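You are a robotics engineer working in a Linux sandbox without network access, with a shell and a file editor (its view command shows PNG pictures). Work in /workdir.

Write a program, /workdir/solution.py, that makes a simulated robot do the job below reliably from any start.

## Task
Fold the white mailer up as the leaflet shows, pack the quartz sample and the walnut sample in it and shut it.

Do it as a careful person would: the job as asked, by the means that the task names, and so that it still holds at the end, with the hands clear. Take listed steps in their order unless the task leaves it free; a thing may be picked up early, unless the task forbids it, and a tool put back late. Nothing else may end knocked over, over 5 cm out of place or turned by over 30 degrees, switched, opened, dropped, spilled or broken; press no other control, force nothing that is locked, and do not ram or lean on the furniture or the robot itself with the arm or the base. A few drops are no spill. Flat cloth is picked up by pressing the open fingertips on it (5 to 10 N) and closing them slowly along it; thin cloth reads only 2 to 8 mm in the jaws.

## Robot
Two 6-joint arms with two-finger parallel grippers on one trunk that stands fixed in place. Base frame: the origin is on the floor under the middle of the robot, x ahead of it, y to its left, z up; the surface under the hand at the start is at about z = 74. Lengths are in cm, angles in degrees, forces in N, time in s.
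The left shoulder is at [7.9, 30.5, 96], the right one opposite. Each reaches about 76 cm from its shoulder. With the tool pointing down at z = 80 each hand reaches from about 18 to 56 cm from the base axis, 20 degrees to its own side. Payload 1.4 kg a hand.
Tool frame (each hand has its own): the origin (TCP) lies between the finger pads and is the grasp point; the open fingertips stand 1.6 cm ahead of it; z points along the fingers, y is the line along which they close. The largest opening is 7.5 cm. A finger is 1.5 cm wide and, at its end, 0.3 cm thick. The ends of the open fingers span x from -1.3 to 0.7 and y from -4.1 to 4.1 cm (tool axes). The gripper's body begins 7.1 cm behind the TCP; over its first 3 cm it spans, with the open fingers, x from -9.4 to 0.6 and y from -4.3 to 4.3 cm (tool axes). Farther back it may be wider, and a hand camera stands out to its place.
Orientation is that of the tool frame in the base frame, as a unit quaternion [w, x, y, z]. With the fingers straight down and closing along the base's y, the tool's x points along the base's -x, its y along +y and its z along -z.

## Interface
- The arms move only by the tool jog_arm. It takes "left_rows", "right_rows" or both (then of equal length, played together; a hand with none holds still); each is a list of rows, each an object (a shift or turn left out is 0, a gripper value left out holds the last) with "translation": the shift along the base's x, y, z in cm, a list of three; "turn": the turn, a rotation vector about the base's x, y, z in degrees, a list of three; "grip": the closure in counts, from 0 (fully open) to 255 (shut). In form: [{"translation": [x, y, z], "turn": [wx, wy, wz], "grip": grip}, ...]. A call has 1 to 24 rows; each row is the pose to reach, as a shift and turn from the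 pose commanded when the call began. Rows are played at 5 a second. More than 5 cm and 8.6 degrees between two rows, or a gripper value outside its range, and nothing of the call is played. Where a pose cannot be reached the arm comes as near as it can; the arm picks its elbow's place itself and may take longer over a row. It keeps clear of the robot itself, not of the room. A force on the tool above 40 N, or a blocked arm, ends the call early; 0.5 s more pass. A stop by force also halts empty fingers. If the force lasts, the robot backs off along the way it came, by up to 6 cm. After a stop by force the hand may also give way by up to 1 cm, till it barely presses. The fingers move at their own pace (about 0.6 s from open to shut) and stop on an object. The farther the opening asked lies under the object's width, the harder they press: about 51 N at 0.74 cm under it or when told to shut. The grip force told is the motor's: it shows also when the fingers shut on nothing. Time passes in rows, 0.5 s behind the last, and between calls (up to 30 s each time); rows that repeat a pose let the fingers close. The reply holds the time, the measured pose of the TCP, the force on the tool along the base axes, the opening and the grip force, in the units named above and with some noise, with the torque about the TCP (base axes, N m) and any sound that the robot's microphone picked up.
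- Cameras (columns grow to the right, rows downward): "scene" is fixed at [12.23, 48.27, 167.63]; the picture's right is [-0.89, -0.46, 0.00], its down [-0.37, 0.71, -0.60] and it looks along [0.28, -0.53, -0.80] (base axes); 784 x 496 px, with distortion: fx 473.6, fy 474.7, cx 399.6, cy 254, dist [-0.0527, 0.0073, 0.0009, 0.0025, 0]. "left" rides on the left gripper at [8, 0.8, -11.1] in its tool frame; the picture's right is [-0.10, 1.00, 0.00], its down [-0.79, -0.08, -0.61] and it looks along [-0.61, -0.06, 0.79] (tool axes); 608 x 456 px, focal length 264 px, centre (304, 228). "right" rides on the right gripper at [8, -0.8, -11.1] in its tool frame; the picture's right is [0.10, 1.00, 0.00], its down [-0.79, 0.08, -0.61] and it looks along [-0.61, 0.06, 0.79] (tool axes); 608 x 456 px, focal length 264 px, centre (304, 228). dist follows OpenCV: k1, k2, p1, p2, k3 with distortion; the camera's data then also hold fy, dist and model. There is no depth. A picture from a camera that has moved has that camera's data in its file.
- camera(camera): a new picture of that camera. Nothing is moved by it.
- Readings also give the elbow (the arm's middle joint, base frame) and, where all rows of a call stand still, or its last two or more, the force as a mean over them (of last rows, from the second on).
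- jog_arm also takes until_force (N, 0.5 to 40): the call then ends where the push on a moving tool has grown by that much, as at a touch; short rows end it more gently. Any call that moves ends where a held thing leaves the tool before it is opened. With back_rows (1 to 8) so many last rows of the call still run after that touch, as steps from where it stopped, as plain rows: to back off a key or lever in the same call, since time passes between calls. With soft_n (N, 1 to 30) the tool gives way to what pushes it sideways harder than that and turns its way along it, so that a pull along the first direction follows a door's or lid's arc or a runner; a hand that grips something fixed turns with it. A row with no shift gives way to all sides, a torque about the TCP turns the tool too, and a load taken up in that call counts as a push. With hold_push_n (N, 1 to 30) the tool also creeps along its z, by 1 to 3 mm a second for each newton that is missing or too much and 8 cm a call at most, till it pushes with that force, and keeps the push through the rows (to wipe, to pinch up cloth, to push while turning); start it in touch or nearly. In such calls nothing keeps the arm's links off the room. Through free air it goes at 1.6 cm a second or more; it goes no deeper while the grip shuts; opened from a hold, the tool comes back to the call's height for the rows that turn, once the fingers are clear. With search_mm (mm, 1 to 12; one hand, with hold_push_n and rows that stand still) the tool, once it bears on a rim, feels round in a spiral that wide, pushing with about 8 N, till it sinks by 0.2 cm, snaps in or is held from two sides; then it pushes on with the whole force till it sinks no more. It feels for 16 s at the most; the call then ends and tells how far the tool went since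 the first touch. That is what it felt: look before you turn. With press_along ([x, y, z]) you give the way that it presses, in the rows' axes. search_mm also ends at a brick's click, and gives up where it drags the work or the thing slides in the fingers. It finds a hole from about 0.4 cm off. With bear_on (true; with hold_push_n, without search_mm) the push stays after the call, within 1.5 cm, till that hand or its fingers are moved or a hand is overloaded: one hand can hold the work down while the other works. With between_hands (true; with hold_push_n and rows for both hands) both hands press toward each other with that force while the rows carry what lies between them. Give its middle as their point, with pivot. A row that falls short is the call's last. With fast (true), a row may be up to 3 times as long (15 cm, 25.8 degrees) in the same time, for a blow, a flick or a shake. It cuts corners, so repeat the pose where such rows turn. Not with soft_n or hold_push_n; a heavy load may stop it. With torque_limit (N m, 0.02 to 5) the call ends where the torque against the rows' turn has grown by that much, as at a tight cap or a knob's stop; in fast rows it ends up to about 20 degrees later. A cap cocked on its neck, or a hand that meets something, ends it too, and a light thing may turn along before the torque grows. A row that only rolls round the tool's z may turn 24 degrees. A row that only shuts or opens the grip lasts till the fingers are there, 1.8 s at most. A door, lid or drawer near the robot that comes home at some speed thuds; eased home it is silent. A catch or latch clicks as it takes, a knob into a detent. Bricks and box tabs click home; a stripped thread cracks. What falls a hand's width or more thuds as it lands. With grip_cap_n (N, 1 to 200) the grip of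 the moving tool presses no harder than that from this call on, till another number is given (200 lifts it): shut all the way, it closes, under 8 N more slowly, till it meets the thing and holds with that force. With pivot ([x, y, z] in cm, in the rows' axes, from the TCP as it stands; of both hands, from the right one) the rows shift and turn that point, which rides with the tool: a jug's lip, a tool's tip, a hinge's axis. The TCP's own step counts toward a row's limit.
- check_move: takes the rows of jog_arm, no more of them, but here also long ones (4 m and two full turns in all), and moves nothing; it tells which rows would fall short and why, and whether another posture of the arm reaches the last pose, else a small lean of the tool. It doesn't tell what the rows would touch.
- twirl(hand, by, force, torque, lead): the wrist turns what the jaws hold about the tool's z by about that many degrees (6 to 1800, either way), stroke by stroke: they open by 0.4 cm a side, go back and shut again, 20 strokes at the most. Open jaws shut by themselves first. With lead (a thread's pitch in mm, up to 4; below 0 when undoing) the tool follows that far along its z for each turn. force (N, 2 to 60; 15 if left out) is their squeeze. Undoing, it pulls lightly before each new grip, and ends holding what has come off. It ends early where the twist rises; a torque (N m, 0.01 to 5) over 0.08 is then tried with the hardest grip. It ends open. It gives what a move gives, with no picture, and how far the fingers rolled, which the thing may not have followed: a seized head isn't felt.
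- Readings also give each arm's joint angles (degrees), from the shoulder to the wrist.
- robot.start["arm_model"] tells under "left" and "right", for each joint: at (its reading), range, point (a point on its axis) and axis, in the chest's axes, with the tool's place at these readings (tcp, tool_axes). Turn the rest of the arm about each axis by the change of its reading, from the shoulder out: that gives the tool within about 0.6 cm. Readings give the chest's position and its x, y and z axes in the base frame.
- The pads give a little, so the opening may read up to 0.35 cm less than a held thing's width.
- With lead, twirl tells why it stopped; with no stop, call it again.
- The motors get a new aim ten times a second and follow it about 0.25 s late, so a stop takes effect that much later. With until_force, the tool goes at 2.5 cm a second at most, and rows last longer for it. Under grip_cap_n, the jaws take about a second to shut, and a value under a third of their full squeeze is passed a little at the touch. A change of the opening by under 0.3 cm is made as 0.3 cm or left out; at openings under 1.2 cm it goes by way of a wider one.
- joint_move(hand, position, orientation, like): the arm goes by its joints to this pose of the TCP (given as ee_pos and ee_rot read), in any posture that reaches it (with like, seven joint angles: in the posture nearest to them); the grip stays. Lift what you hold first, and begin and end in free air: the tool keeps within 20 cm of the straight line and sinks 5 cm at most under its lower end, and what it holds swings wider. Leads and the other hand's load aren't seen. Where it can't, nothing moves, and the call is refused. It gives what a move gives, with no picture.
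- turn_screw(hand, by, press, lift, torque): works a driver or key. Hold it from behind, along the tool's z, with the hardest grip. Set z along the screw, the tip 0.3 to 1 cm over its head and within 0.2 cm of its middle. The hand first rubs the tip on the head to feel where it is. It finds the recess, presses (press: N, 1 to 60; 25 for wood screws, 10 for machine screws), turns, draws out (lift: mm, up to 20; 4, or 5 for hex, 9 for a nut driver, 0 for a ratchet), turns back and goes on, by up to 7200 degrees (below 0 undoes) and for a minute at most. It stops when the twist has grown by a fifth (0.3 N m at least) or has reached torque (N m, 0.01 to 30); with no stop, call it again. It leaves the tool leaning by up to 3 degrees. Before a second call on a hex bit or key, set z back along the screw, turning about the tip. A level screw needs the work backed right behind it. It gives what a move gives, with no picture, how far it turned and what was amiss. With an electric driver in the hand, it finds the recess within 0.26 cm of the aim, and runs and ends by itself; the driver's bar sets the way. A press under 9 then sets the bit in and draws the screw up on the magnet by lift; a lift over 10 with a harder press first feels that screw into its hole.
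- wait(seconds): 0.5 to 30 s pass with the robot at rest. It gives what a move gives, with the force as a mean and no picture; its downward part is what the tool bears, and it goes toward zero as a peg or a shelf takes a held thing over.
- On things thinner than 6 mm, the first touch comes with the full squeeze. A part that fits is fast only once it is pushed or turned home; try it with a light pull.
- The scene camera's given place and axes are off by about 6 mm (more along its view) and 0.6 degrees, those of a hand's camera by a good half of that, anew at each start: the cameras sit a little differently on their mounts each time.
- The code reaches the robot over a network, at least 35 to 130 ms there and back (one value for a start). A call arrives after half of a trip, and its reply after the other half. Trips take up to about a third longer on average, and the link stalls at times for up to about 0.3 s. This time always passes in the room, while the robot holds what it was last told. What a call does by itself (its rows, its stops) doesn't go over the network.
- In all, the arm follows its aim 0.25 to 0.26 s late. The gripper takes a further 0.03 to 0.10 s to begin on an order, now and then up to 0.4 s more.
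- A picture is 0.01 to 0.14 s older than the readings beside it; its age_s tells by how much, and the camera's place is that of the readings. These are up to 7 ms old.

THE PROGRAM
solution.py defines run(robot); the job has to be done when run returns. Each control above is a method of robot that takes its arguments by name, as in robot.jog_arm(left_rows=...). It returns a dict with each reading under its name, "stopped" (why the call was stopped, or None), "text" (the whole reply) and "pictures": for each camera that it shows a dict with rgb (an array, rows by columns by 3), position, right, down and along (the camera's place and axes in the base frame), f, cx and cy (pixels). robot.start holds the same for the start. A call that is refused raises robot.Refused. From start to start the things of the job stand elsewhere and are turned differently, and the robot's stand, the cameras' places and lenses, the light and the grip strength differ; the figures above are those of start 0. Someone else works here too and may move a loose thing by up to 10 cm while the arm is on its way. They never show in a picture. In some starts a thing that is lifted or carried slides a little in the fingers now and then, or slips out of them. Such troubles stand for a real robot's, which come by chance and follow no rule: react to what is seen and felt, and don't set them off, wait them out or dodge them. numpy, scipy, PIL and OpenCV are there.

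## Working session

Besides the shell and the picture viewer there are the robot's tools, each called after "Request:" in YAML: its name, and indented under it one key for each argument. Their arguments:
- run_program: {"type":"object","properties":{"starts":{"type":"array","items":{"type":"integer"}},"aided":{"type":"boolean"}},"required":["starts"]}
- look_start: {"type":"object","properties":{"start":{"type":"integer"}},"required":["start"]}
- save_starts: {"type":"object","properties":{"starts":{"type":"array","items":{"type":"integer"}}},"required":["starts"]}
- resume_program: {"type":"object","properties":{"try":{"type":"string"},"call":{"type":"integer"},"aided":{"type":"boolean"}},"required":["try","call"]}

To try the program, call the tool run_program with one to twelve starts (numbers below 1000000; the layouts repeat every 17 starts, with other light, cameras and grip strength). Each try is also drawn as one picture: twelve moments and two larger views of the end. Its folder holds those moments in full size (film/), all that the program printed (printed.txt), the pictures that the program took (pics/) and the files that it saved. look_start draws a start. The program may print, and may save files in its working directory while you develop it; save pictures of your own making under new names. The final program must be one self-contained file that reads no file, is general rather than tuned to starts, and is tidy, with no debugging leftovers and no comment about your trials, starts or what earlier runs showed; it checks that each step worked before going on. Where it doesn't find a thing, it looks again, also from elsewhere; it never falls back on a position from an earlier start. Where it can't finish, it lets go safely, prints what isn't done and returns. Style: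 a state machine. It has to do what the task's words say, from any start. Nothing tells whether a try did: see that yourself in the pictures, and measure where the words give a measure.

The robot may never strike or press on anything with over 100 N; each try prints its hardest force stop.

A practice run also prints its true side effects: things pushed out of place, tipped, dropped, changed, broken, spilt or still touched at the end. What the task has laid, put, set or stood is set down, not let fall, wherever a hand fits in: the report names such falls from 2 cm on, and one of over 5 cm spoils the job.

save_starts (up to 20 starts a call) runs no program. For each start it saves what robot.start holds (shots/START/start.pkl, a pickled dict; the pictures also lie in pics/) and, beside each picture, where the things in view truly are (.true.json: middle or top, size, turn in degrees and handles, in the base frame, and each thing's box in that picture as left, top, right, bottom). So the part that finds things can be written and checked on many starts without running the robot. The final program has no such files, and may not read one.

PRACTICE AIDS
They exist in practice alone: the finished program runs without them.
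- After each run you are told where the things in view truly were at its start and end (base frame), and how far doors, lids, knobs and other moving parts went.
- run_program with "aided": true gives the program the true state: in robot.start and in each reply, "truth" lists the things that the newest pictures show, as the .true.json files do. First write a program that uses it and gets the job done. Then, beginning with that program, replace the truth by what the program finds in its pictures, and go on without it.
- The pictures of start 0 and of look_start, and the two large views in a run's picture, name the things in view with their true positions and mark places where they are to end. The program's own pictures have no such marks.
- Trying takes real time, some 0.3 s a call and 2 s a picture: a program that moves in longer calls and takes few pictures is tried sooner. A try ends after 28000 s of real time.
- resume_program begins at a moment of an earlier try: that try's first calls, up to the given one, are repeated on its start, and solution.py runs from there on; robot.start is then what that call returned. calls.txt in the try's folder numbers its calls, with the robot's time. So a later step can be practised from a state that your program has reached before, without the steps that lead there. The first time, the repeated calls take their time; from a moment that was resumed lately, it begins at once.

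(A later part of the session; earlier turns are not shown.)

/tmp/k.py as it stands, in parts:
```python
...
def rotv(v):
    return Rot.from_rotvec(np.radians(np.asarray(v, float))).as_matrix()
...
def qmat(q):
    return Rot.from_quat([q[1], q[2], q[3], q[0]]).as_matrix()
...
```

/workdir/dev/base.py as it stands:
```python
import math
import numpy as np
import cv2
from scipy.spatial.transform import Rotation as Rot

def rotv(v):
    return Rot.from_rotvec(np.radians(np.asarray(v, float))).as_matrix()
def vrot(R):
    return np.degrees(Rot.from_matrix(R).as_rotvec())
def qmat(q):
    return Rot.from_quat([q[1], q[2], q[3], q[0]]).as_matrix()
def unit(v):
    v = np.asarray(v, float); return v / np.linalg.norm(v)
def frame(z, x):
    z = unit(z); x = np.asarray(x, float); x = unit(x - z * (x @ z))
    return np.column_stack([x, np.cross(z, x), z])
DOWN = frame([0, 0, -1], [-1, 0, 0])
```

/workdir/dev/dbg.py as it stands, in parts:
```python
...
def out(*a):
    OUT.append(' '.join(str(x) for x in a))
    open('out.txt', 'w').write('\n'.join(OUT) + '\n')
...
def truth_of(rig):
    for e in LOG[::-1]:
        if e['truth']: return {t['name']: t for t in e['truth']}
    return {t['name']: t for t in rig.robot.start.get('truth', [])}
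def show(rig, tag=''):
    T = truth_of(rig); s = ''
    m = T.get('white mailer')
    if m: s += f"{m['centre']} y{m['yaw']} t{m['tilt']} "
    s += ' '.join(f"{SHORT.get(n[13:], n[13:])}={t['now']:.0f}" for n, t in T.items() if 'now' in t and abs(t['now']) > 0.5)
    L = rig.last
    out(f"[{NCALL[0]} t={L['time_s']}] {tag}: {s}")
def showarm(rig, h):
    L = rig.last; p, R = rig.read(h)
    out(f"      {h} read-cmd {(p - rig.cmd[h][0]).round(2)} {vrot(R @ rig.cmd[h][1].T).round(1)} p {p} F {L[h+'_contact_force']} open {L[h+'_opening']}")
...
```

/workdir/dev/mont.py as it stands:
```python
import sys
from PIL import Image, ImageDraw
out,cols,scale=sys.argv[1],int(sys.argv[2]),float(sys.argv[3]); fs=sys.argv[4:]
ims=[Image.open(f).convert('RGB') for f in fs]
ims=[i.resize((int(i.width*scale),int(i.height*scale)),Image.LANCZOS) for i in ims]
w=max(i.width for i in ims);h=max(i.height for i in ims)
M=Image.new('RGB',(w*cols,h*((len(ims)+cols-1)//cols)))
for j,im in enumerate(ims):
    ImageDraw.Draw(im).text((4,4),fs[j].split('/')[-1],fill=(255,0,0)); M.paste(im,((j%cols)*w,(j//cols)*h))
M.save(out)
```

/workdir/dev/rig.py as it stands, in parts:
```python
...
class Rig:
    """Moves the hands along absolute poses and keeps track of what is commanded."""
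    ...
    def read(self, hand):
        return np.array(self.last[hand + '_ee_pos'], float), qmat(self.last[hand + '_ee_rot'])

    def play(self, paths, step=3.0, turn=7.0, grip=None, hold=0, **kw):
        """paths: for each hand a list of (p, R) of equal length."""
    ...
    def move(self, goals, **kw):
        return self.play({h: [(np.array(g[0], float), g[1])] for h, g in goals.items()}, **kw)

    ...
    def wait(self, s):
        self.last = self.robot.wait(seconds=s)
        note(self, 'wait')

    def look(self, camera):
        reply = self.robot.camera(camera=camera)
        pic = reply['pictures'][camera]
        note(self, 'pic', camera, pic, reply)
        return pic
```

View /workdir/pics/a.png

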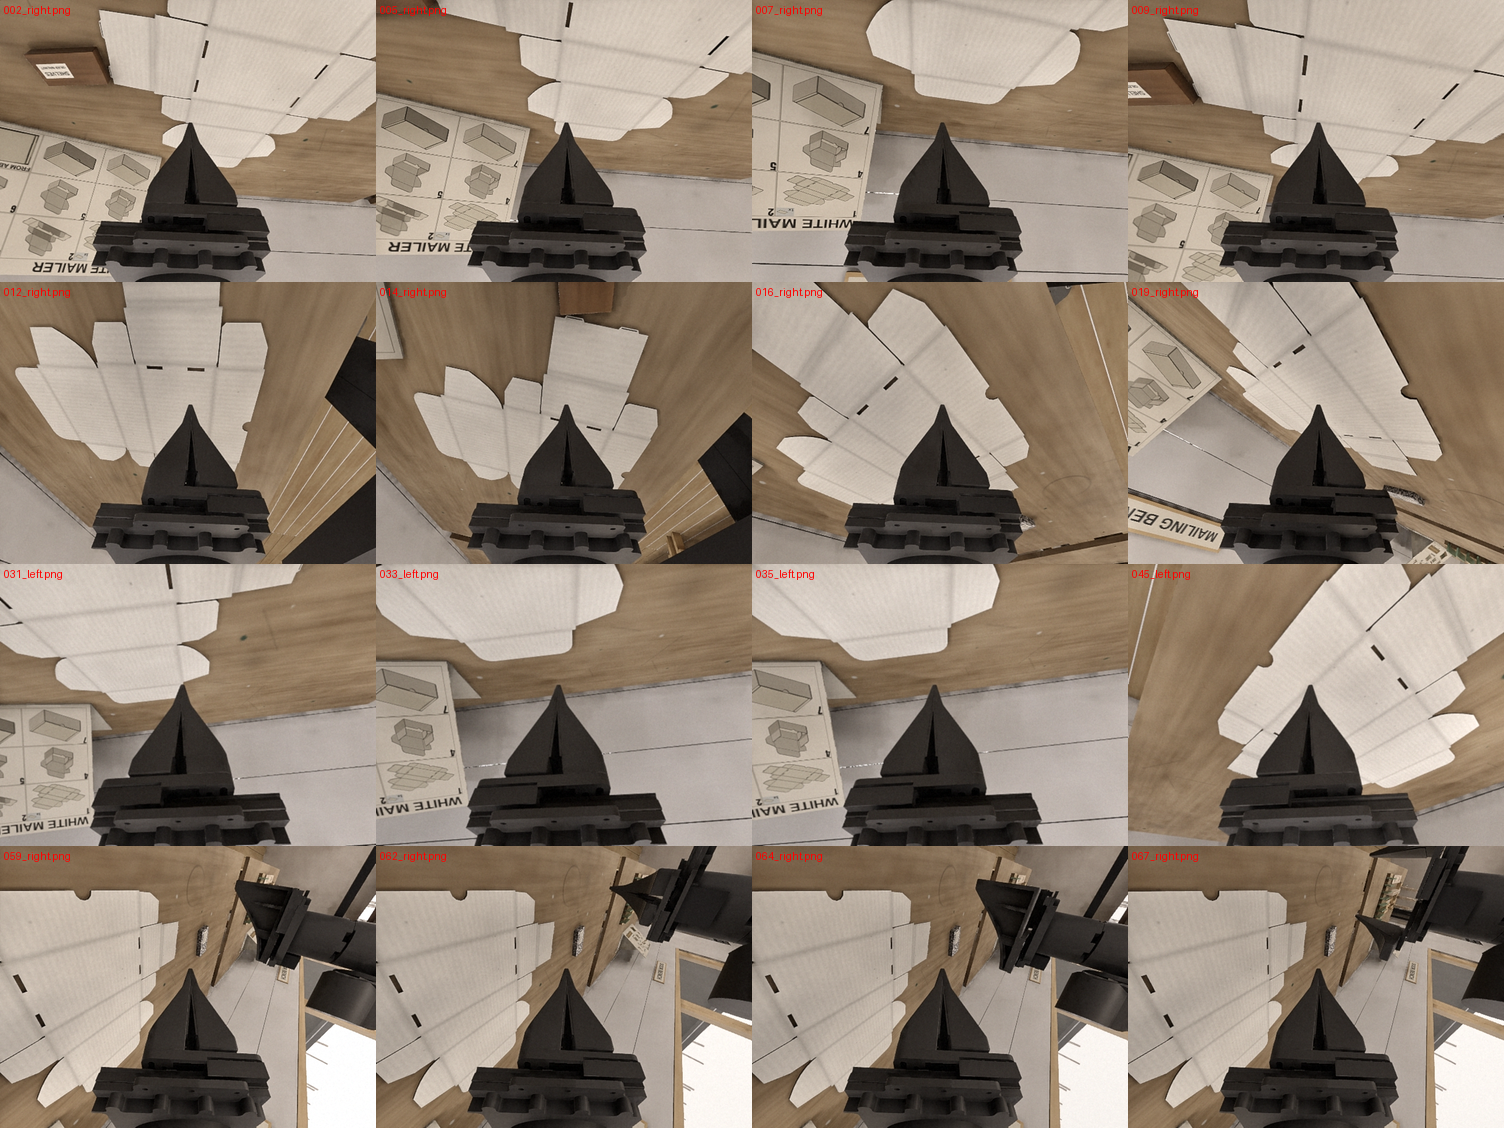

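```bash
cd /workdir; cat > dev/cam.py <<'EOF'

class Cam:
    """A picture with its camera; R holds right, down and along as columns."""
    def __init__(self, pic):
        self.rgb = pic['rgb']
        self.p = np.array(pic['position'], float)
        u, _, vt = np.linalg.svd(np.column_stack([pic['right'], pic['down'], pic['along']]))
        self.R = u @ vt
        self.f = np.array([pic['f'], pic.get('fy', pic['f'])], float)
        self.c = np.array([pic['cx'], pic['cy']], float) - 0.5
        self.dist = np.array(pic.get('dist', np.zeros(5)), float)

    def project(self, P, p=None, R=None):
        q = (P - (self.p if p is None else p)) @ (self.R if R is None else R)
        depth = q[..., 2]
        xy = q[..., :2] / np.maximum(depth, 1e-3)[..., None]
        if self.dist.any():
            k1, k2, p1, p2, k3 = self.dist
            x, y = np.clip(xy[..., 0], -1.5, 1.5), np.clip(xy[..., 1], -1.5, 1.5)
            r2 = x * x + y * y
            k = 1 + r2 * (k1 + r2 * (k2 + r2 * k3))
            xy = np.stack([x * k + 2 * p1 * x * y + p2 * (r2 + 2 * x * x), y * k + p1 * (r2 + 2 * y * y) + 2 * p2 * x * y], -1)
        return xy * self.f + self.c, depth
EOF
cat > dev/off.py <<'EOF'
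import sys,os,pickle,json
for f in ('base','kin','cam'): exec(open(f'/workdir/dev/{f}.py').read())
def load(run):
    import glob
    d=glob.glob(f'/workdir/runs/{run:03d}_*')[0]
    return pickle.load(open(d+'/log.pkl','rb'))
def rectify(cam,c,Rb,ext=(-26,26,-14,32),s=25,z=0.0):
    xs=np.arange(ext[0],ext[1],1/s); ys=np.arange(ext[3],ext[2],-1/s)
    X,Y=np.meshgrid(xs,ys); P=np.stack([X,Y,np.full_like(X,z)],-1)@Rb.T+c
    uv,d=cam.project(P); uv[d<1]=-100
    return cv2.remap(cam.rgb,uv[...,0].astype('f4'),uv[...,1].astype('f4'),cv2.INTER_CUBIC)
def save(name,rgb): cv2.imwrite('/workdir/pics/'+name,np.ascontiguousarray(rgb[...,::-1]))
EOF
cat > /tmp/a.py <<'EOF'
exec(open('/workdir/dev/off.py').read())
L=[e for e in load(3) if e['kind']=='pic']
c=np.array([44.5,-3.3,74.3]); Rb=rotv([0,0,-92.3])
ims=[]
for i in (4,5,16,17):
    im=rectify(Cam(L[i]['pic']),c,Rb,s=14)
    for x in (-9.85,9.85,16.15,16.82,-16.15,-16.82): cv2.line(im,(int((x+26)*14),0),(int((x+26)*14),900),(255,0,0),1)
    for y in (-5.66,5.66): cv2.line(im,(0,int((32-y)*14)),(900,int((32-y)*14)),(255,0,0),1)
    ims.append(im)
save('a.png',np.vstack([np.hstack(ims[:2]),np.hstack(ims[2:])]))
for i in (4,16):
    e=L[i]; h=e['camera']; p=np.array(e['last'][h+'_ee_pos']); R=qmat(e['last'][h+'_ee_rot']); cam=Cam(e['pic'])
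    print(((cam.p-p)@R).round(2),(R.T@cam.R).T.round(4),cam.f)
EOF
python3 /tmp/a.py
```

```text
[  7.98  -0.75 -11.05] [[ 9.890e-02  9.951e-01  1.000e-04]
 [-7.876e-01  7.830e-02 -6.112e-01]
 [-6.082e-01  6.040e-02  7.915e-01]] [263.6 263.6]
[  7.83   0.83 -11.03] [[-0.0945  0.9955 -0.0016]
 [-0.7875 -0.0757 -0.6116]
 [-0.609  -0.0565  0.7911]] [263.6 263.6]
```

View /workdir/pics/a.png

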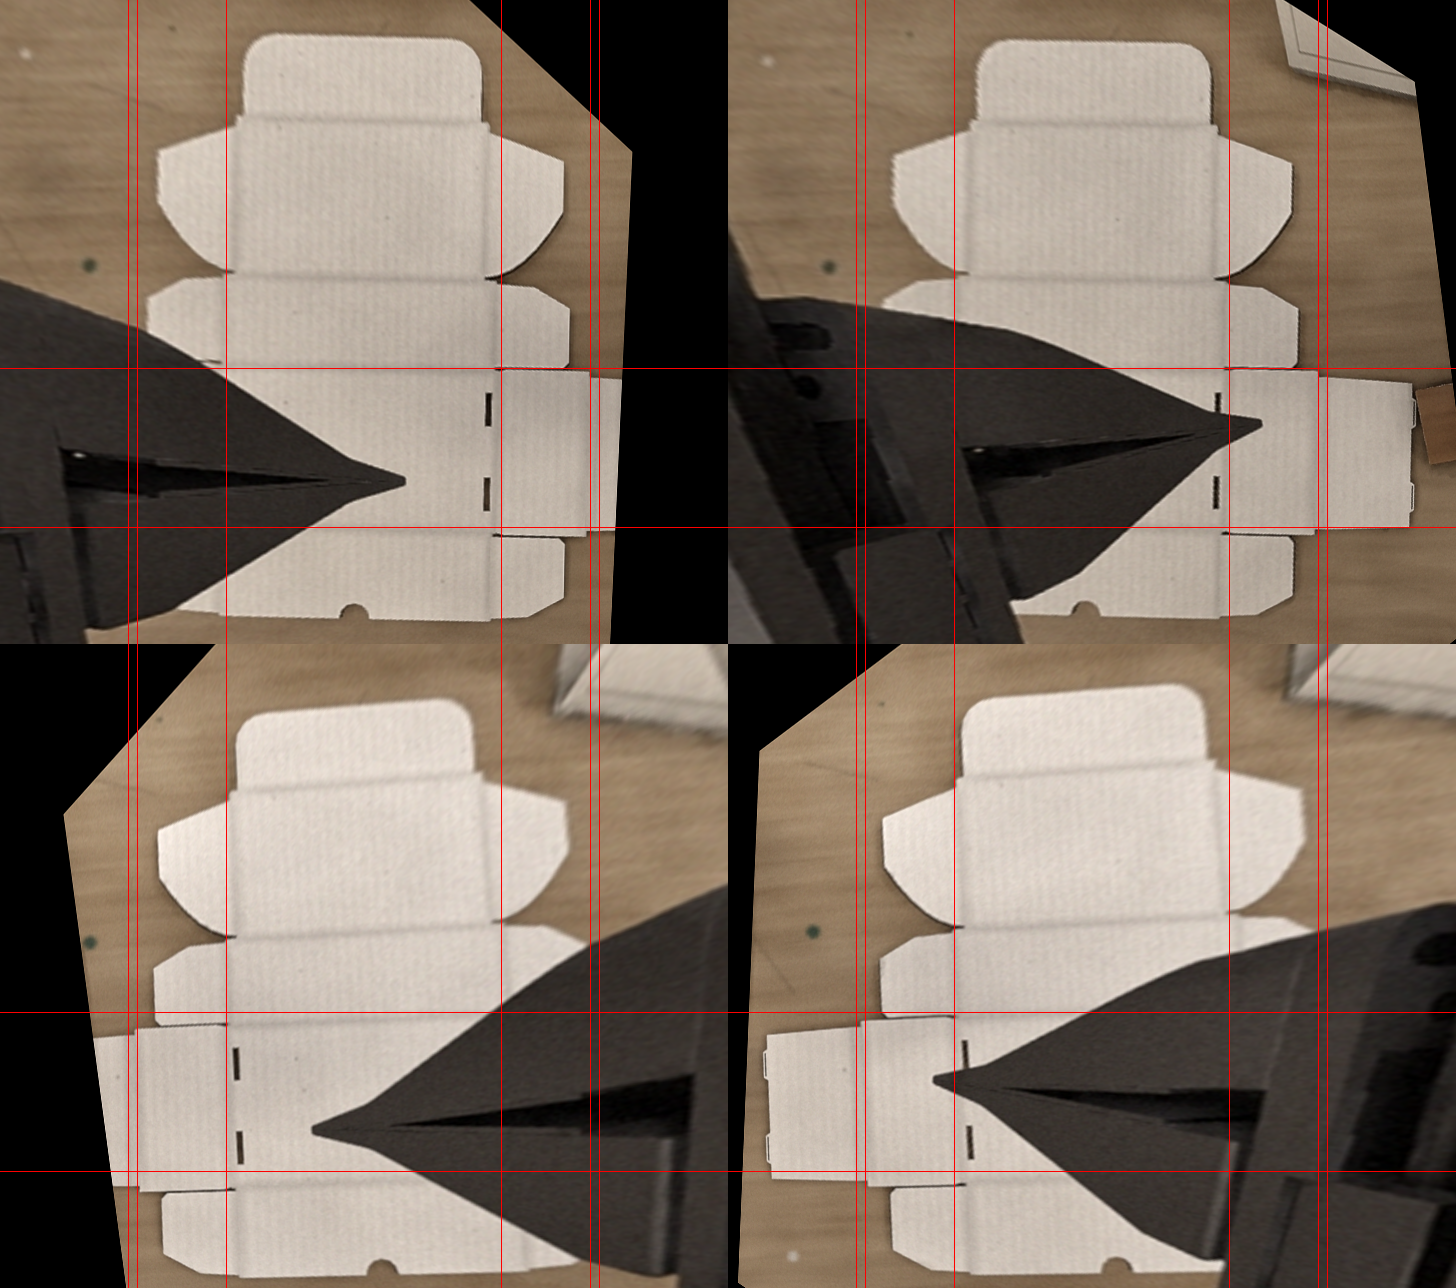

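```bash
cd /workdir; cat > /tmp/b.py <<'EOF'
exec(open('/workdir/dev/off.py').read())
from scipy.optimize import least_squares
from scipy.ndimage import map_coordinates
L=[e for e in load(3) if e['kind']=='pic']
c=np.array([44.5,-3.3,74.28]); Rb=rotv([0,0,-92.3])
# straight edges of the right half: (x0,y0,x1,y1) counter-clockwise, offset each free
E=[(1.5,-11.9,9,-11.9),(10,-11.8,11.6,-11.8),(12.3,-11.6,14.2,-10.5),(14.5,-10,14.5,-6.5),(14.8,-5.8,16,-5.8),(17,-5.3,22.7,-5.15),(23,-1.7,23,1.7),(22.7,5.15,17,5.3),(16,5.8,14.8,5.8),(14.5,6.5,14.5,10),(14.2,10.5,12.3,11.6),(14.4,17,14.4,20),(14,20.5,9.4,22.3),(8.5,23.5,8.5,26.8),(6,29.1,0,29.1)]
E=np.array(E,float)
def pts(E):
    t=np.linspace(0,1,10)[None,:,None]
    P=E[:,None,:2]*(1-t)+E[:,None,2:]*t; d=E[:,2:]-E[:,:2]; n=np.stack([d[:,1],-d[:,0]],1); n/=np.linalg.norm(n,axis=1)[:,None]
    n=np.repeat(n[:,None],10,1); P=P.reshape(-1,2); n=n.reshape(-1,2)
    P=np.vstack([P,P*[-1,1]]); n=np.vstack([n,n*[-1,1]])
    return np.c_[P,np.zeros(len(P))],np.c_[n,np.zeros(len(P))]
use=[i for i in range(23) if i not in (2,13,14)]
cams=[Cam(L[i]['pic']) for i in use]
X=np.zeros((len(cams),6))
def campose(cam,x): return cam.p+x[:3], rotv(x[3:])@cam.R
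def search(cam,x,E,w):
    P,n=pts(E); W=P@Rb.T+c; N=n@Rb.T
    uv,d=cam.project(W,*campose(cam,x)); T=np.cross([0,0,1],N); uv2,_=cam.project(W+0.01*T,*campose(cam,x)); uv3,_=cam.project(W+0.01*N,*campose(cam,x))
    t=uv2-uv; nn=np.stack([t[:,1],-t[:,0]],1); nn/=np.linalg.norm(nn,axis=1)[:,None]+1e-9; nn*=np.sign(((uv3-uv)*nn).sum(1))[:,None]
    s=np.arange(-w-2,w+2.1,0.5); Q=uv[:,None]+nn[:,None]*s[None,:,None]
    g=cv2.GaussianBlur(cam.rgb[...,2].astype('f4'),(0,0),0.7)
    v=map_coordinates(g,[Q[...,1],Q[...,0]],order=1,cval=0)
    gr=v[:,:-4]-v[:,4:]; k=gr.argmax(1); k=np.clip(k,1,gr.shape[1]-2); r=np.arange(len(k))
    a,b,cc=gr[r,k-1],gr[r,k],gr[r,k+1]; off=s[k+2]+0.5*np.clip(0.5*(a-cc)/(a-2*b+cc-1e-6),-1,1)
    ok=(b>25)&(v.min(1)>55)&(d>1)
    return ok,uv+nn*off[:,None],nn
def res(cam,x,E,m):
    ok,q,nn=m; P,_=pts(E); uv,_=cam.project(P@Rb.T+c,*campose(cam,x)); return ((uv-q)*nn).sum(1)[ok]
for w in (25,15,8,5,4):
    for j,cam in enumerate(cams):
        m=search(cam,X[j],E,w); X[j]=least_squares(lambda x:np.r_[res(cam,x,E,m),x*0.3],X[j],loss='soft_l1',f_scale=w/6).x
E0=E.copy(); d=E[:,2:]-E[:,:2]; n0=np.stack([d[:,1],-d[:,0]],1); n0/=np.linalg.norm(n0,axis=1)[:,None]
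def mk(s): s=s.reshape(-1,2); return E0+np.c_[n0*s[:,:1],n0*s[:,1:]]
S=np.zeros(2*len(E))
for it in range(3):
    M=[search(cam,X[j],mk(S),4) for j,cam in enumerate(cams)]
    def f(z):
        EE=mk(z[:len(S)]); x=z[len(S):].reshape(-1,6)
        return np.concatenate([res(cam,x[j],EE,M[j]) for j,cam in enumerate(cams)]+[z*0.1,100*np.array([EE[0,1]+11.9,EE[6,0]-23.02])])
    z=least_squares(f,np.r_[S,X.ravel()],loss='cauchy',f_scale=0.5,max_nfev=15).x; S=z[:len(S)]; X=z[len(S):].reshape(-1,6)
print(mk(S).round(2))
acc=[]
for j,cam in enumerate(cams):
    e=L[use[j]]; h=e['camera']; p=np.array(e['last'][h+'_ee_pos']); pc,Rc=campose(cam,X[j]); r=res(cam,X[j],mk(S),M[j])
    R=qmat(e['last'][h+'_ee_rot']); tcp=pc+rotv(X[j][3:])@(p-cam.p)
    print(h,p.round(0),len(r),np.median(abs(r)).round(2),'dTCP',(tcp-p).round(2),'rot',X[j][3:].round(1),'tool',(X[j][3:]@R).round(1),np.delete(e['last'][h+'_joint angles'],2).round())
    cam.p,cam.R=pc,Rc
    im=rectify(cam,c,Rb,ext=(-24,24,-13,30),s=30).astype('f4'); im[cv2.erode(im.max(2),np.ones((1,1)))<1]=np.nan
    m=cv2.morphologyEx((im.max(2)<70).astype('u1'),cv2.MORPH_OPEN,np.ones((25,25))); im[cv2.dilate(m,np.ones((31,31)))>0]=np.nan
    acc.append(im.astype('f2'))
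A=np.nan_to_num(np.nanmedian(np.array(acc),0)).astype('u1')
for x in range(-24,25,2):
    for y in range(-12,31,2): cv2.circle(A,((x+24)*30,(30-y)*30),2 if x%10 or y%10 else 4,(255,0,0),-1)
save('a.png',A)
EOF
time python3 /tmp/b.py 2>&1 | grep -v -i warn
```

```text
[[  1.5  -11.9    9.   -11.9 ]
 [ 10.   -11.67  11.6  -11.56]
 [ 12.25 -11.52  14.17 -10.45]
 [ 14.79 -10.    14.8   -6.5 ]
 [ 14.8   -5.74  16.    -5.74]
 [ 17.    -5.31  22.7   -5.03]
 [ 23.    -1.7   23.     1.7 ]
 [ 22.7    5.24  17.01   5.5 ]
 [ 16.     5.93  14.8    5.94]
 [ 14.79   6.5   14.8   10.  ]
 [ 14.26  10.61  12.35  11.69]
 [ 14.16  17.    14.17  20.  ]
 [ 14.04  20.6    9.38  22.24]
 [  8.31  23.5    8.28  26.8 ]
 [  6.    28.81   0.    28.82]]
right [ 42. -14.  90.] 158 0.06 dTCP [ 0.08 -0.41 -0.17] rot [-0.2  0.5  1.5] tool [-0.2  0.5 -1.5] [24. 24. 92. 50. 96. 23.]
right [ 50. -12.  88.] 146 0.06 dTCP [ 0.1  -0.38 -0.24] rot [-0.5  0.7  1.6] tool [-0.2  0.7 -1.7] [ 24.  35.  82.  40. 100.  22.]
right [ 42. -10.  84.] 134 0.05 dTCP [ 0.17 -0.63 -0.32] rot [-0.5  0.6  1.3] tool [ 0.1  0.6 -1.4] [29. 33. 94. 40. 98. 28.]
right [ 40. -12.  86.] 173 0.05 dTCP [ 0.51 -0.38 -0.25] rot [-0.2  0.5  1.3] tool [-0.5  0.  -1.3] [ 35.  28.  98.  46.  96. -45.]
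right [ 45. -20.  84.] 154 0.05 dTCP [ 0.51 -0.26 -0.15] rot [0.2 0.4 1.3] tool [-0.4 -0.4 -1.2] [ 22.  29. 101.  41.  94. -68.]
right [36. -8. 82.] 148 0.04 dTCP [ 0.45 -0.53 -0.25] rot [-0.1  0.2  1.3] tool [-0.1  0.3 -1.3] [37. 39. 89. 52. 90. -4.]
right [36. -8. 82.] 182 0.05 dTCP [ 0.48 -0.62 -0.28] rot [-1.4  0.6  1.3] tool [-0.2  0.6 -1.9] [ 49.  20. 127.   4. 118.   1.]
right [36. -8. 82.] 166 0.06 dTCP [ 0.17 -0.4  -0.26] rot [-0.  -0.5  1.4] tool [ 0.   0.2 -1.4] [ 22.  30. 110.  28.  63.  24.]
right [36. -8. 82.] 107 0.05 dTCP [ 0.46 -0.15 -0.38] rot [0.1 0.4 1.2] tool [-0.3 -0.3 -1.2] [ 43.  31. 104.  46.  90. -87.]
right [ 30. -25.  95.] 203 0.06 dTCP [ 0.13 -0.35 -0.15] rot [0.6 0.1 1.4] tool [-0.6  0.  -1.4] [ 10.   4. 107.  69.  90.  10.]
left [42.  6. 90.] 165 0.07 dTCP [ 0.71  0.51 -0.56] rot [ 2.4 -1.6 -1.8] tool [-1.8 -1.6  2.3] [34. 34. 78. 56. 98. 32.]
left [50.  6. 88.] 124 0.06 dTCP [ 0.78  0.52 -0.42] rot [ 2.7 -1.2 -1.3] tool [-1.9 -1.2  2.3] [ 30.  42.  69.  46. 102.  28.]
left [42.  4. 84.] 145 0.06 dTCP [ 0.78  0.67 -0.62] rot [ 2.5 -1.6 -1.7] tool [-2.  -1.6  2.3] [36. 40. 83. 45. 99. 34.]
left [40.  6. 86.] 198 0.06 dTCP [ 0.81 -0.24 -0.55] rot [ 1.9 -1.9 -1.8] tool [-2.1  1.2  2.1] [ 41.  36.  85.  51.  97. -39.]
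left [45. 12. 84.] 199 0.06 dTCP [ 0.57 -0.47 -0.39] rot [ 1.9 -1.6 -2. ] tool [-1.6  1.5  2.3] [ 31.  37.  88.  46.  95. -59.]
left [36.  0. 82.] 190 0.05 dTCP [ 0.98  0.2  -0.85] rot [ 1.7 -2.3 -2.1] tool [-2.8 -0.6  2.1] [44. 51. 68. 61. 90.  4.]
left [36.  0. 82.] 167 0.07 dTCP [1.1  0.35 0.07] rot [ 2.6 -2.  -1. ] tool [-2.4 -0.7  2.4] [ 56.  32. 108.  14. 122.   9.]
left [36.  0. 82.] 157 0.07 dTCP [ 0.56  0.24 -1.22] rot [ 2.3 -2.5 -1.2] tool [-2.3 -1.5  2.3] [ 32.  36. 102.  25.  66.  36.]
left [36.  0. 82.] 113 0.06 dTCP [ 0.26 -0.48 -0.77] rot [ 1.2 -2.  -2. ] tool [-0.8  2.3  2. ] [ 51.  42.  84.  54.  90. -79.]
left [30. 25. 95.] 197 0.06 dTCP [ 0.53  0.65 -0.77] rot [ 2.  -1.2 -2.2] tool [-2.  -1.2  2.2] [ 10.   4. 108.  68.  90.   9.]
real	0m23.370s
user	0m27.262s
sys	0m2.353s
```

View /workdir/pics/a.png

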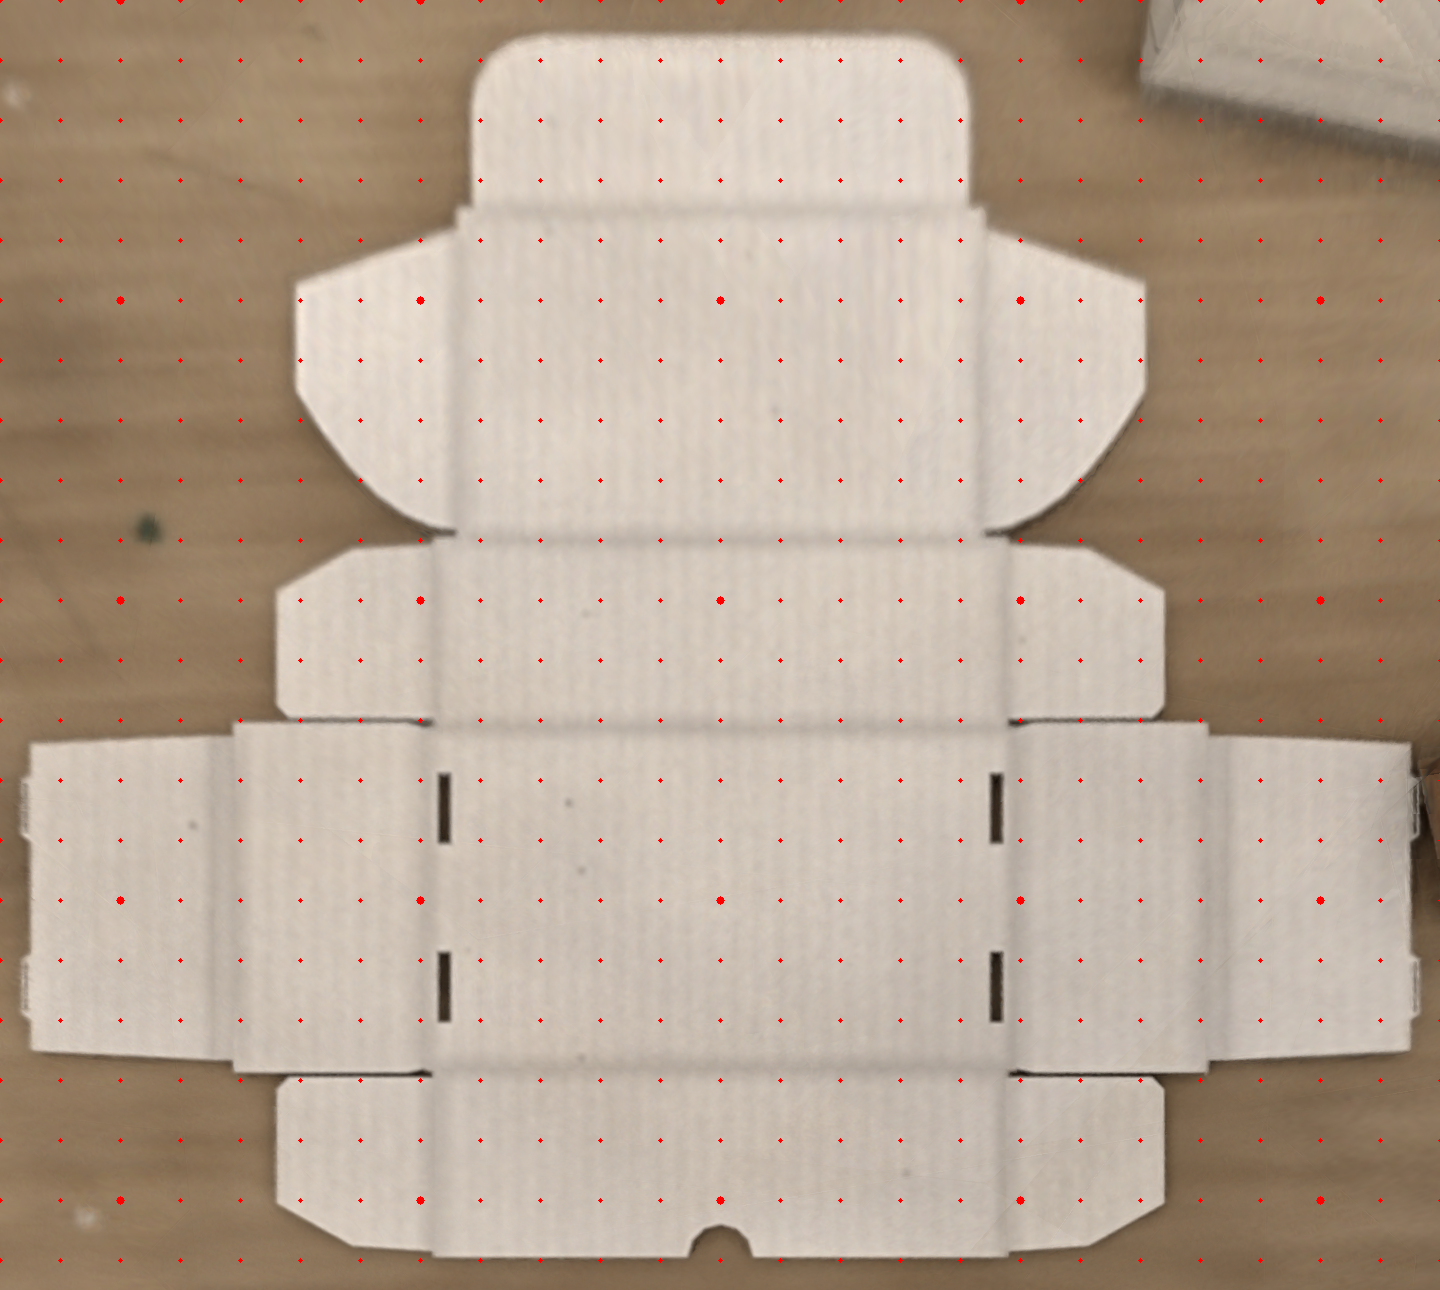

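```bash
cd /workdir
cat > dev/e3.py <<'EOF'

C = np.array([44.5,-3.3,74.0]); RB = rotv([0,0,-92.3])
ERR = {'right': (np.array([0.45,-0.4,-0.28]), rotv([-0.2,0.4,1.3])), 'left': (np.array([0.8,0.2,-0.8]), rotv([2,-2,-1.8]))}
def tip(h, p, z, x, at=(-0.3,0,1.6)):
    R = RB @ frame(z, x); P = C + RB @ np.array(p, float) - R @ np.array(at)
    return P - ERR[h][0], ERR[h][1].T @ R
def lean(dx, dy): return [math.tan(math.radians(dx)), math.tan(math.radians(dy)), -1]
def main(g):
    zl, xl = lean(25, 0), [-1,-0.5,0]
    zr, xr = lean(-15, 35), [1,0,0]
    g.move({'left': tip('left',[-5,1,4],zl,xl), 'right': tip('right',[5,-14,4],zr,xr)}, grip={'left':255,'right':170})
    for z in (1.0,0.6,0.3,0.0,-0.3,-0.6):
        g.move({'left': tip('left',[-5,1,z],zl,xl)}, step=1, hold=2); out('z',z); showarm(g,'left')
    zr = lean(0,35)
    op = g.last['right_opening']; at = (-0.3, 0, 1.6)
    R = frame(zr,xr); sgn = -np.sign(R[2,1]); at = (-0.3, sgn*(op/2+0.3), 1.6)
    for z in (1.0,0.6,0.3,0.0,-0.2):
        g.move({'right': tip('right',[5,-13.3,z],zr,xr,at)}, step=1, hold=2); out('z',z); showarm(g,'right')
    g.look('right')
    for y in (-12.6,-12.2,-11.9,-11.6,-11.3):
        g.move({'right': tip('right',[5,y,-0.2],zr,xr,at)}, step=1, hold=1); out('y',y); showarm(g,'right')
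        g.look('right'); show(g)
    for a in (5,10,20,40,60,90):
        r=5.6; t=math.radians(a)
        g.move({'right': tip('right',[5,-5.66-r*math.cos(t),r*math.sin(t)],zr,xr,at)}, step=0.7, hold=1); out('a',a); showarm(g,'right')
        g.look('right'); show(g)
    g.move({'right': tip('right',[5,-13,5],zr,xr,at)}, step=1.5)
    for i in range(3):
        g.look('right'); show(g); g.wait(3)
    g.look('left'); g.look('scene')
EOF
cat dev/base.py dev/kin.py dev/rig.py dev/dbg.py dev/e3.py > solution.py; sed -i "s/'elbow',\"tool/'elbow','mean force',\"tool/" dev/dbg.py solution.py
```

```text
(no output)
```

Request:
run_program:
  starts: [15]
  aided: true

```text
start 15: the program ran to its end; ended at 48 s after 44 calls; force stops 0; side effects: sample mailer is still touched; picture: runs/004_start15/film.png
truly, at the start (base frame, cm): white mailer middle [44.5, -3.3, 74.1], turned -92.0 degrees; quartz sample middle [50.2, 36.2, 74.9], turned -170.0 degrees; white mailer inside top [44.9, -3.3, 74.3], turned -92.0 degrees; walnut sample middle [46.2, -32.1, 74.9], turned -80.0 degrees; white mailer right inner wall middle [43.6, -23.2, 74.1], turned to 0.0 degrees (shut 90.0, open 0.0); white mailer left inner wall middle [45.3, 16.6, 74.1], turned to 0.0 degrees (shut 90.0, open 0.0); white mailer right wall top middle [43.8, -19.7, 74.1], turned to 0.0 degrees (shut 90.0, open 0.0); white mailer right front ear middle [35.3, -14.9, 74.1], turned to -0.0 degrees (shut 90.0, open 0.0)
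truly, at the end (base frame, cm): white mailer middle [44.8, -3.4, 74.1], turned -91.0 degrees; quartz sample middle [50.2, 36.2, 74.9], turned -170.0 degrees; white mailer inside top [45.2, -3.4, 74.3], turned -91.0 degrees; walnut sample middle [46.2, -32.1, 74.9], turned -80.0 degrees; white mailer left outer wall middle [45.0, 9.6, 74.2], turned to 0.0 degrees (shut 90.0, open 0.0); white mailer front wall middle [36.0, -3.2, 74.2], turned to 0.0 degrees (shut 90.0, open 0.0); white mailer back wall middle [53.6, -3.5, 74.1], turned to -0.0 degrees (shut 90.0, open 0.0); white mailer left back ear middle [53.6, 8.5, 74.2], turned to 0.0 degrees (shut 90.0, open 0.0); white mailer left wall top middle [45.0, 13.1, 74.2], turned to -0.0 degrees (shut 90.0, open 0.0); white mailer left front ear middle [36.3, 8.7, 74.2], turned to 0.0 degrees (shut 90.0, open 0.0); white mailer right front ear middle [36.0, -15.2, 74.2], turned to 0.0 degrees (shut 90.0, open 0.0); white mailer left inner wall middle [45.1, 16.6, 74.2], turned to -0.0 degrees (shut 90.0, open 0.0); white mailer right outer wall middle [44.6, -16.4, 74.1], turned to -0.0 degrees (shut 90.0, open 0.0); white mailer left lid wing middle [62.4, 7.4, 74.2], turned to 0.0 degrees (shut 90.0, open 0.0); white mailer lid middle [62.3, -3.6, 74.1], turned to 0.0 degrees (shut 90.0, open 0.0); white mailer right wall top middle [44.6, -19.8, 74.1], turned to 0.0 degrees (shut 90.0, open 0.0)
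truly, parts that move: white mailer right inner wall turns from 90 (shut) to 0 (open) degrees: 0 at the start, 0 to 0 on the way, -0 at the end; white mailer left inner wall turns from 90 (shut) to 0 (open) degrees: 0 at the start, 0 to 0 on the way, -0 at the end; white mailer right wall top turns from 90 (shut) to 0 (open) degrees: 0 at the start, 0 to 0 on the way, 0 at the end; white mailer right front ear turns from 90 (shut) to 0 (open) degrees: -0 at the start, -0 to -0 on the way, 0 at the end; white mailer left outer wall turns from 90 (shut) to 0 (open) degrees: -0 at the start, -0 to -0 on the way, 0 at the end; white mailer front wall turns from 90 (shut) to 0 (open) degrees: 0 at the start, 0 to 0 on the way, 0 at the end; white mailer back wall turns from 90 (shut) to 0 (open) degrees: -0 at the start, -0 to -0 on the way, -0 at the end; white mailer left back ear turns from 90 (shut) to 0 (open) degrees: 0 at the start, 0 to 0 on the way, 0 at the end
```

```bash
cd /workdir; cut -c1-200 runs/004_start15/out.txt; python3 dev/mont.py pics/a.png 3 0.8 $(ls runs/004_start15/pics/*.png | tail -n +4 | sed -n '1p;4p;6p;8p;16,17p')
```

```text
z 1.0
      left read-cmd [-0.04  0.04  0.18] [ 0.3 -0.1  0. ] p [44.75  2.42 77.32] F [-1.3, 0.1, 1.7] open 0.0
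z 0.6
      left read-cmd [-0.03  0.1   0.16] [ 0.4 -0.   0. ] p [44.76  2.48 76.9 ] F [-1.2, 1.2, 1.1] open 0.0
z 0.3
      left read-cmd [-0.    0.06  0.2 ] [ 0.3 -0.1  0. ] p [44.79  2.44 76.64] F [-0.6, 0.8, 1.9] open 0.0
z 0.0
      left read-cmd [-0.1   0.11  0.13] [ 0.4 -0.   0. ] p [44.69  2.49 76.27] F [-2.7, 2.3, 1.1] open 0.0
z -0.3
      left read-cmd [-0.07  0.08  0.29] [ 0.4 -0.   0. ] p [44.72  2.46 76.13] F [-1.4, 1.1, 4.4] open 0.0
z -0.6
      left read-cmd [-0.12  0.04  0.56] [0.2 0.3 0. ] p [44.67  2.42 76.1 ] F [-3.2, 2.0, 7.0] open 0.0
z 1.0
      right read-cmd [0.04 0.14 0.08] [0.4 0.2 0.5] p [30.96 -7.54 77.57] F [-1.2, -0.9, 0.8] open 2.55
z 0.6
      right read-cmd [-0.03  0.05  0.11] [0.  0.4 0.4] p [30.89 -7.63 77.2 ] F [-0.5, -0.3, 1.1] open 2.55
z 0.3
      right read-cmd [-0.03 -0.01  0.05] [0.  0.4 0.4] p [30.89 -7.69 76.84] F [-0.8, -0.4, 1.1] open 2.55
z 0.0
      right read-cmd [-0.04 -0.01  0.1 ] [0.  0.4 0.4] p [30.88 -7.69 76.59] F [-0.3, 1.2, 1.2] open 2.55
z -0.2
      right read-cmd [-0.08 -0.03  0.13] [0.  0.3 0.3] p [30.84 -7.71 76.42] F [-2.1, 1.0, 4.0] open 2.55
y -12.6
      right read-cmd [-0.13 -0.15  0.15] [ 0.1  0.1 -0.1] p [31.49 -7.86 76.44] F [-1.1, -1.0, 1.3] open 2.55
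[15 t=20.1] : [44.5, -3.3, 74.1] y-92.0 t0 
y -12.2
      right read-cmd [-0.14 -0.13  0.14] [-0.1  0.2 -0.1] p [31.88 -7.85 76.43] F [-0.8, -0.8, 1.3] open 2.55
[17 t=21.3] : [44.5, -3.3, 74.1] y-92.0 t0 
y -11.9
      right read-cmd [-0.13 -0.16  0.19] [-0.2  0.1 -0. ] p [32.19 -7.89 76.48] F [-0.8, -1.2, 0.7] open 2.55
[19 t=22.4] : [44.5, -3.3, 74.1] y-92.0 t0 
y -11.6
      right read-cmd [-0.16 -0.2   0.13] [-0.2  0.1 -0.2] p [32.46 -7.95 76.42] F [-2.6, -1.0, 3.0] open 2.55
[21 t=23.6] : [44.6, -3.3, 74.1] y-92.0 t0 
y -11.3
      right read-cmd [-0.19 -0.28  0.14] [-0.4  0.2 -0.1] p [32.73 -8.04 76.43] F [-2.1, -1.2, 3.0] open 2.55
[23 t=24.9] : [44.8, -3.4, 74.1] y-91.0 t0 
a 5
      right read-cmd [-0.07 -0.05 -0.07] [ 0.   0.1 -0.1] p [32.91 -7.81 76.91] F [-0.9, -0.1, -0.6] open 2.55
[25 t=26.1] : [44.8, -3.4, 74.1] y-91.0 t0 
a 10
      right read-cmd [-0.07 -0.01 -0.02] [ 0.3 -0.  -0.1] p [32.97 -7.77 77.45] F [0.4, 0.1, -1.1] open 2.55
[27 t=27.4] : [44.8, -3.4, 74.1] y-91.0 t0 
a 20
      right read-cmd [-0.01 -0.04 -0.02] [ 0.3 -0.2 -0.1] p [33.29 -7.81 78.39] F [-0.5, 0.0, -0.9] open 2.55
[29 t=28.9] : [44.8, -3.4, 74.1] y-91.0 t0 
a 40
      right read-cmd [ 0.02 -0.04 -0.07] [ 0.1 -0.2 -0.2] p [34.29 -7.85 80.02] F [-0.5, 0.3, -1.8] open 2.55
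[31 t=30.5] : [44.8, -3.4, 74.1] y-91.0 t0 
a 60
      right read-cmd [-0.04 -0.04 -0.03] [ 0.1 -0.2 -0.2] p [35.72 -7.91 81.31] F [0.5, 0.4, -1.4] open 2.55
[33 t=32.0] : [44.8, -3.4, 74.1] y-91.0 t0 
a 90
      right read-cmd [0.07 0.06 0.16] [ 0.4 -0.5 -0.2] p [38.62 -7.92 82.25] F [-1.5, -2.1, 1.3] open 2.55
[35 t=34.0] : [44.8, -3.4, 74.1] y-91.0 t0 
[37 t=35.9] : [44.8, -3.4, 74.1] y-91.0 t0 
[39 t=39.6] : [44.8, -3.4, 74.1] y-91.0 t0 
[41 t=43.4] : [44.8, -3.4, 74.1] y-91.0 t0 
```

View /workdir/pics/a.png

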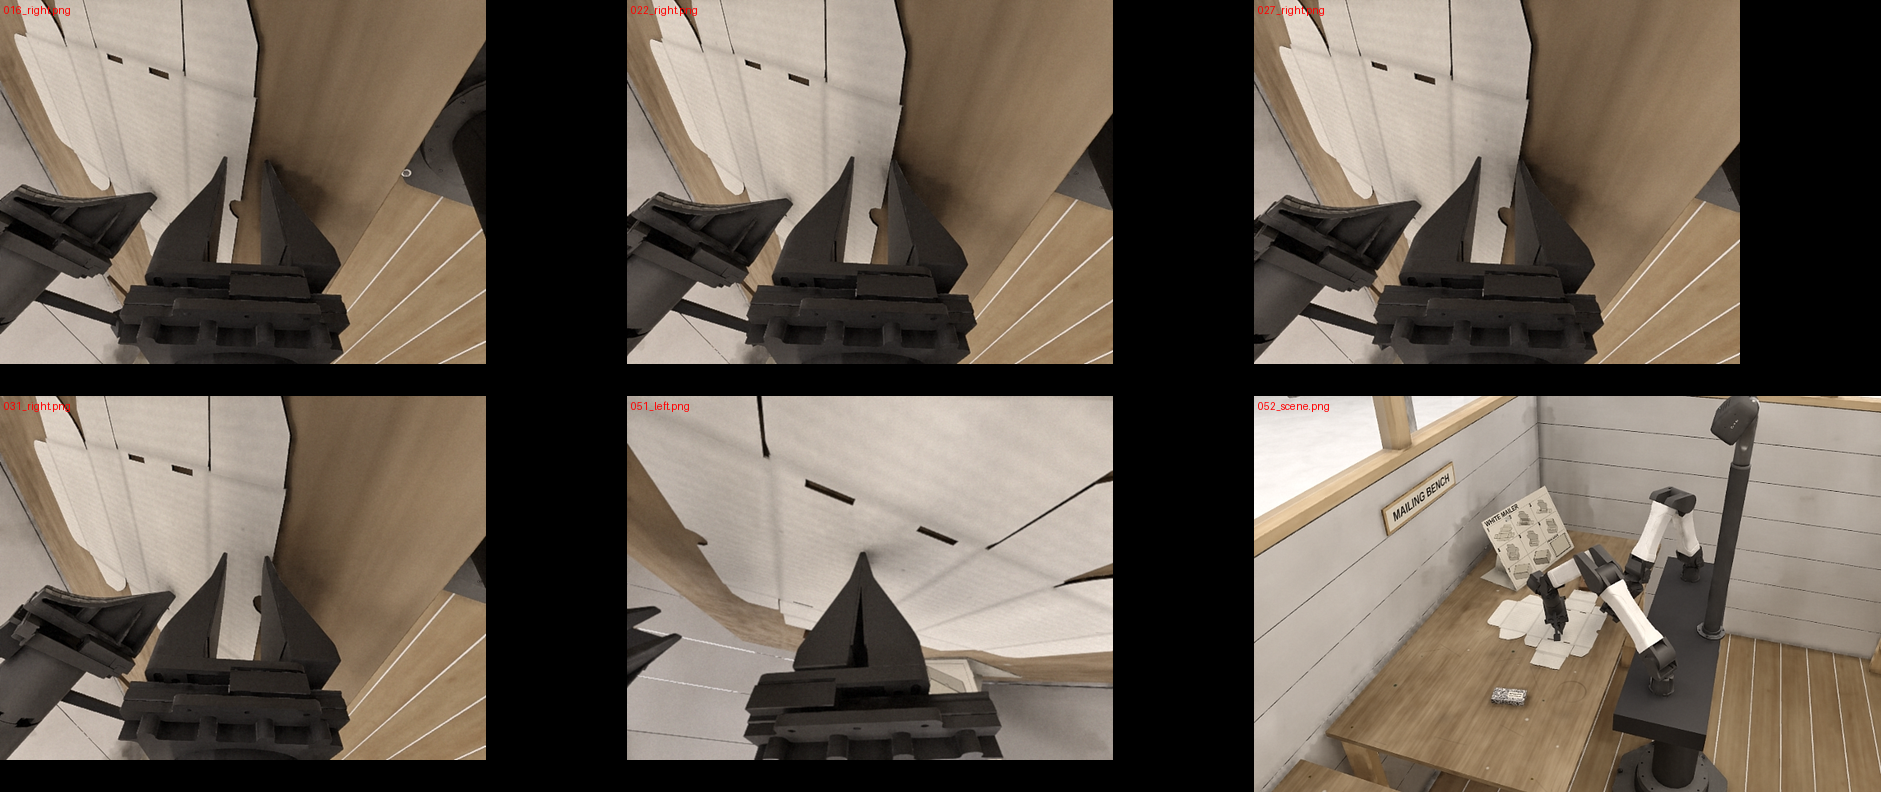

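```bash
cd /workdir; cat > dev/e3.py <<'EOF'

C = np.array([44.5,-3.3,74.0]); RB = rotv([0,0,-92.3])
ERR = {'right': (np.array([0.45,-0.4,-0.28]), rotv([-0.2,0.4,1.3])), 'left': (np.array([0.8,0.2,-0.8]), rotv([2,-2,-1.8]))}
def tip(h, p, z, x, at=(-0.3,0,1.6)):
    R = RB @ frame(z, x); P = C + RB @ np.array(p, float) - R @ np.array(at)
    return P - ERR[h][0], ERR[h][1].T @ R
def lean(dx, dy): return [math.tan(math.radians(dx)), math.tan(math.radians(dy)), -1]
def main(g):
    global C, RB
    # left holds with both tips on a line along box x, leaning over the lid side
    zl, xl = lean(0, 0), [0,1,0]
    zl, xl = lean(0, 0), [0,-1,0]
    zl, xl = lean(30, 0), [-1,0,0]
    g.move({'left': tip('left',[-3,0,4],zl,xl), 'right': tip('right',[5,-15,5],lean(0,35),[1,0,0])}, grip={'left':0,'right':170})
    g.move({'left': tip('left',[-3,0,-1.2],zl,xl)}, step=1, hold=2); showarm(g,'left')
    op = g.last['right_opening']
    for tilt, dz in ((20,-0.2),(35,-0.3),(50,-0.3),(50,-0.7)):
        zr, xr = lean(0,tilt), [1,0,0]
        R = frame(zr,xr); sgn = -np.sign(R[2,1]); at = (-0.3, sgn*(op/2+0.3), 1.6)
        T = lambda y,z: tip('right',[3,y,z],zr,xr,at)
        out('TILT',tilt,dz)
        g.move({'right': T(-13.5,2)})
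        g.play({'right': [T(-13,dz)]}, step=0.7); showarm(g,'right')
        g.play({'right': [T(-11.3,dz)]}, step=0.4); showarm(g,'right'); g.look('right'); show(g)
        g.play({'right': [T(-11.3,0.5)]}, step=0.2); showarm(g,'right'); g.look('right'); show(g)
        g.play({'right': [T(-11.2,1.2)]}, step=0.2); showarm(g,'right'); g.look('right'); show(g)
        if truth_of(g)['white mailer front wall']['now'] > 3: break
    else: return
    for amax in (30,60,90,120):
        path=[T(-5.66-5.5*math.cos(t),5.5*math.sin(t)) for t in np.radians(np.arange(15,amax+1,15))]
        g.play({'right':path},step=1.5,hold=1); g.look('right'); show(g,'at %d'%amax); showarm(g,'right')
        g.play({'right':path[::-1]+[T(-11,0.6)]},step=1.5,hold=1); g.look('right'); show(g,'released')
    for i in range(3):
        g.wait(4); g.look('right'); show(g)
    g.look('left'); g.look('scene')
EOF
cat dev/base.py dev/kin.py dev/rig.py dev/dbg.py dev/e3.py > solution.py
```

```text
(no output)
```

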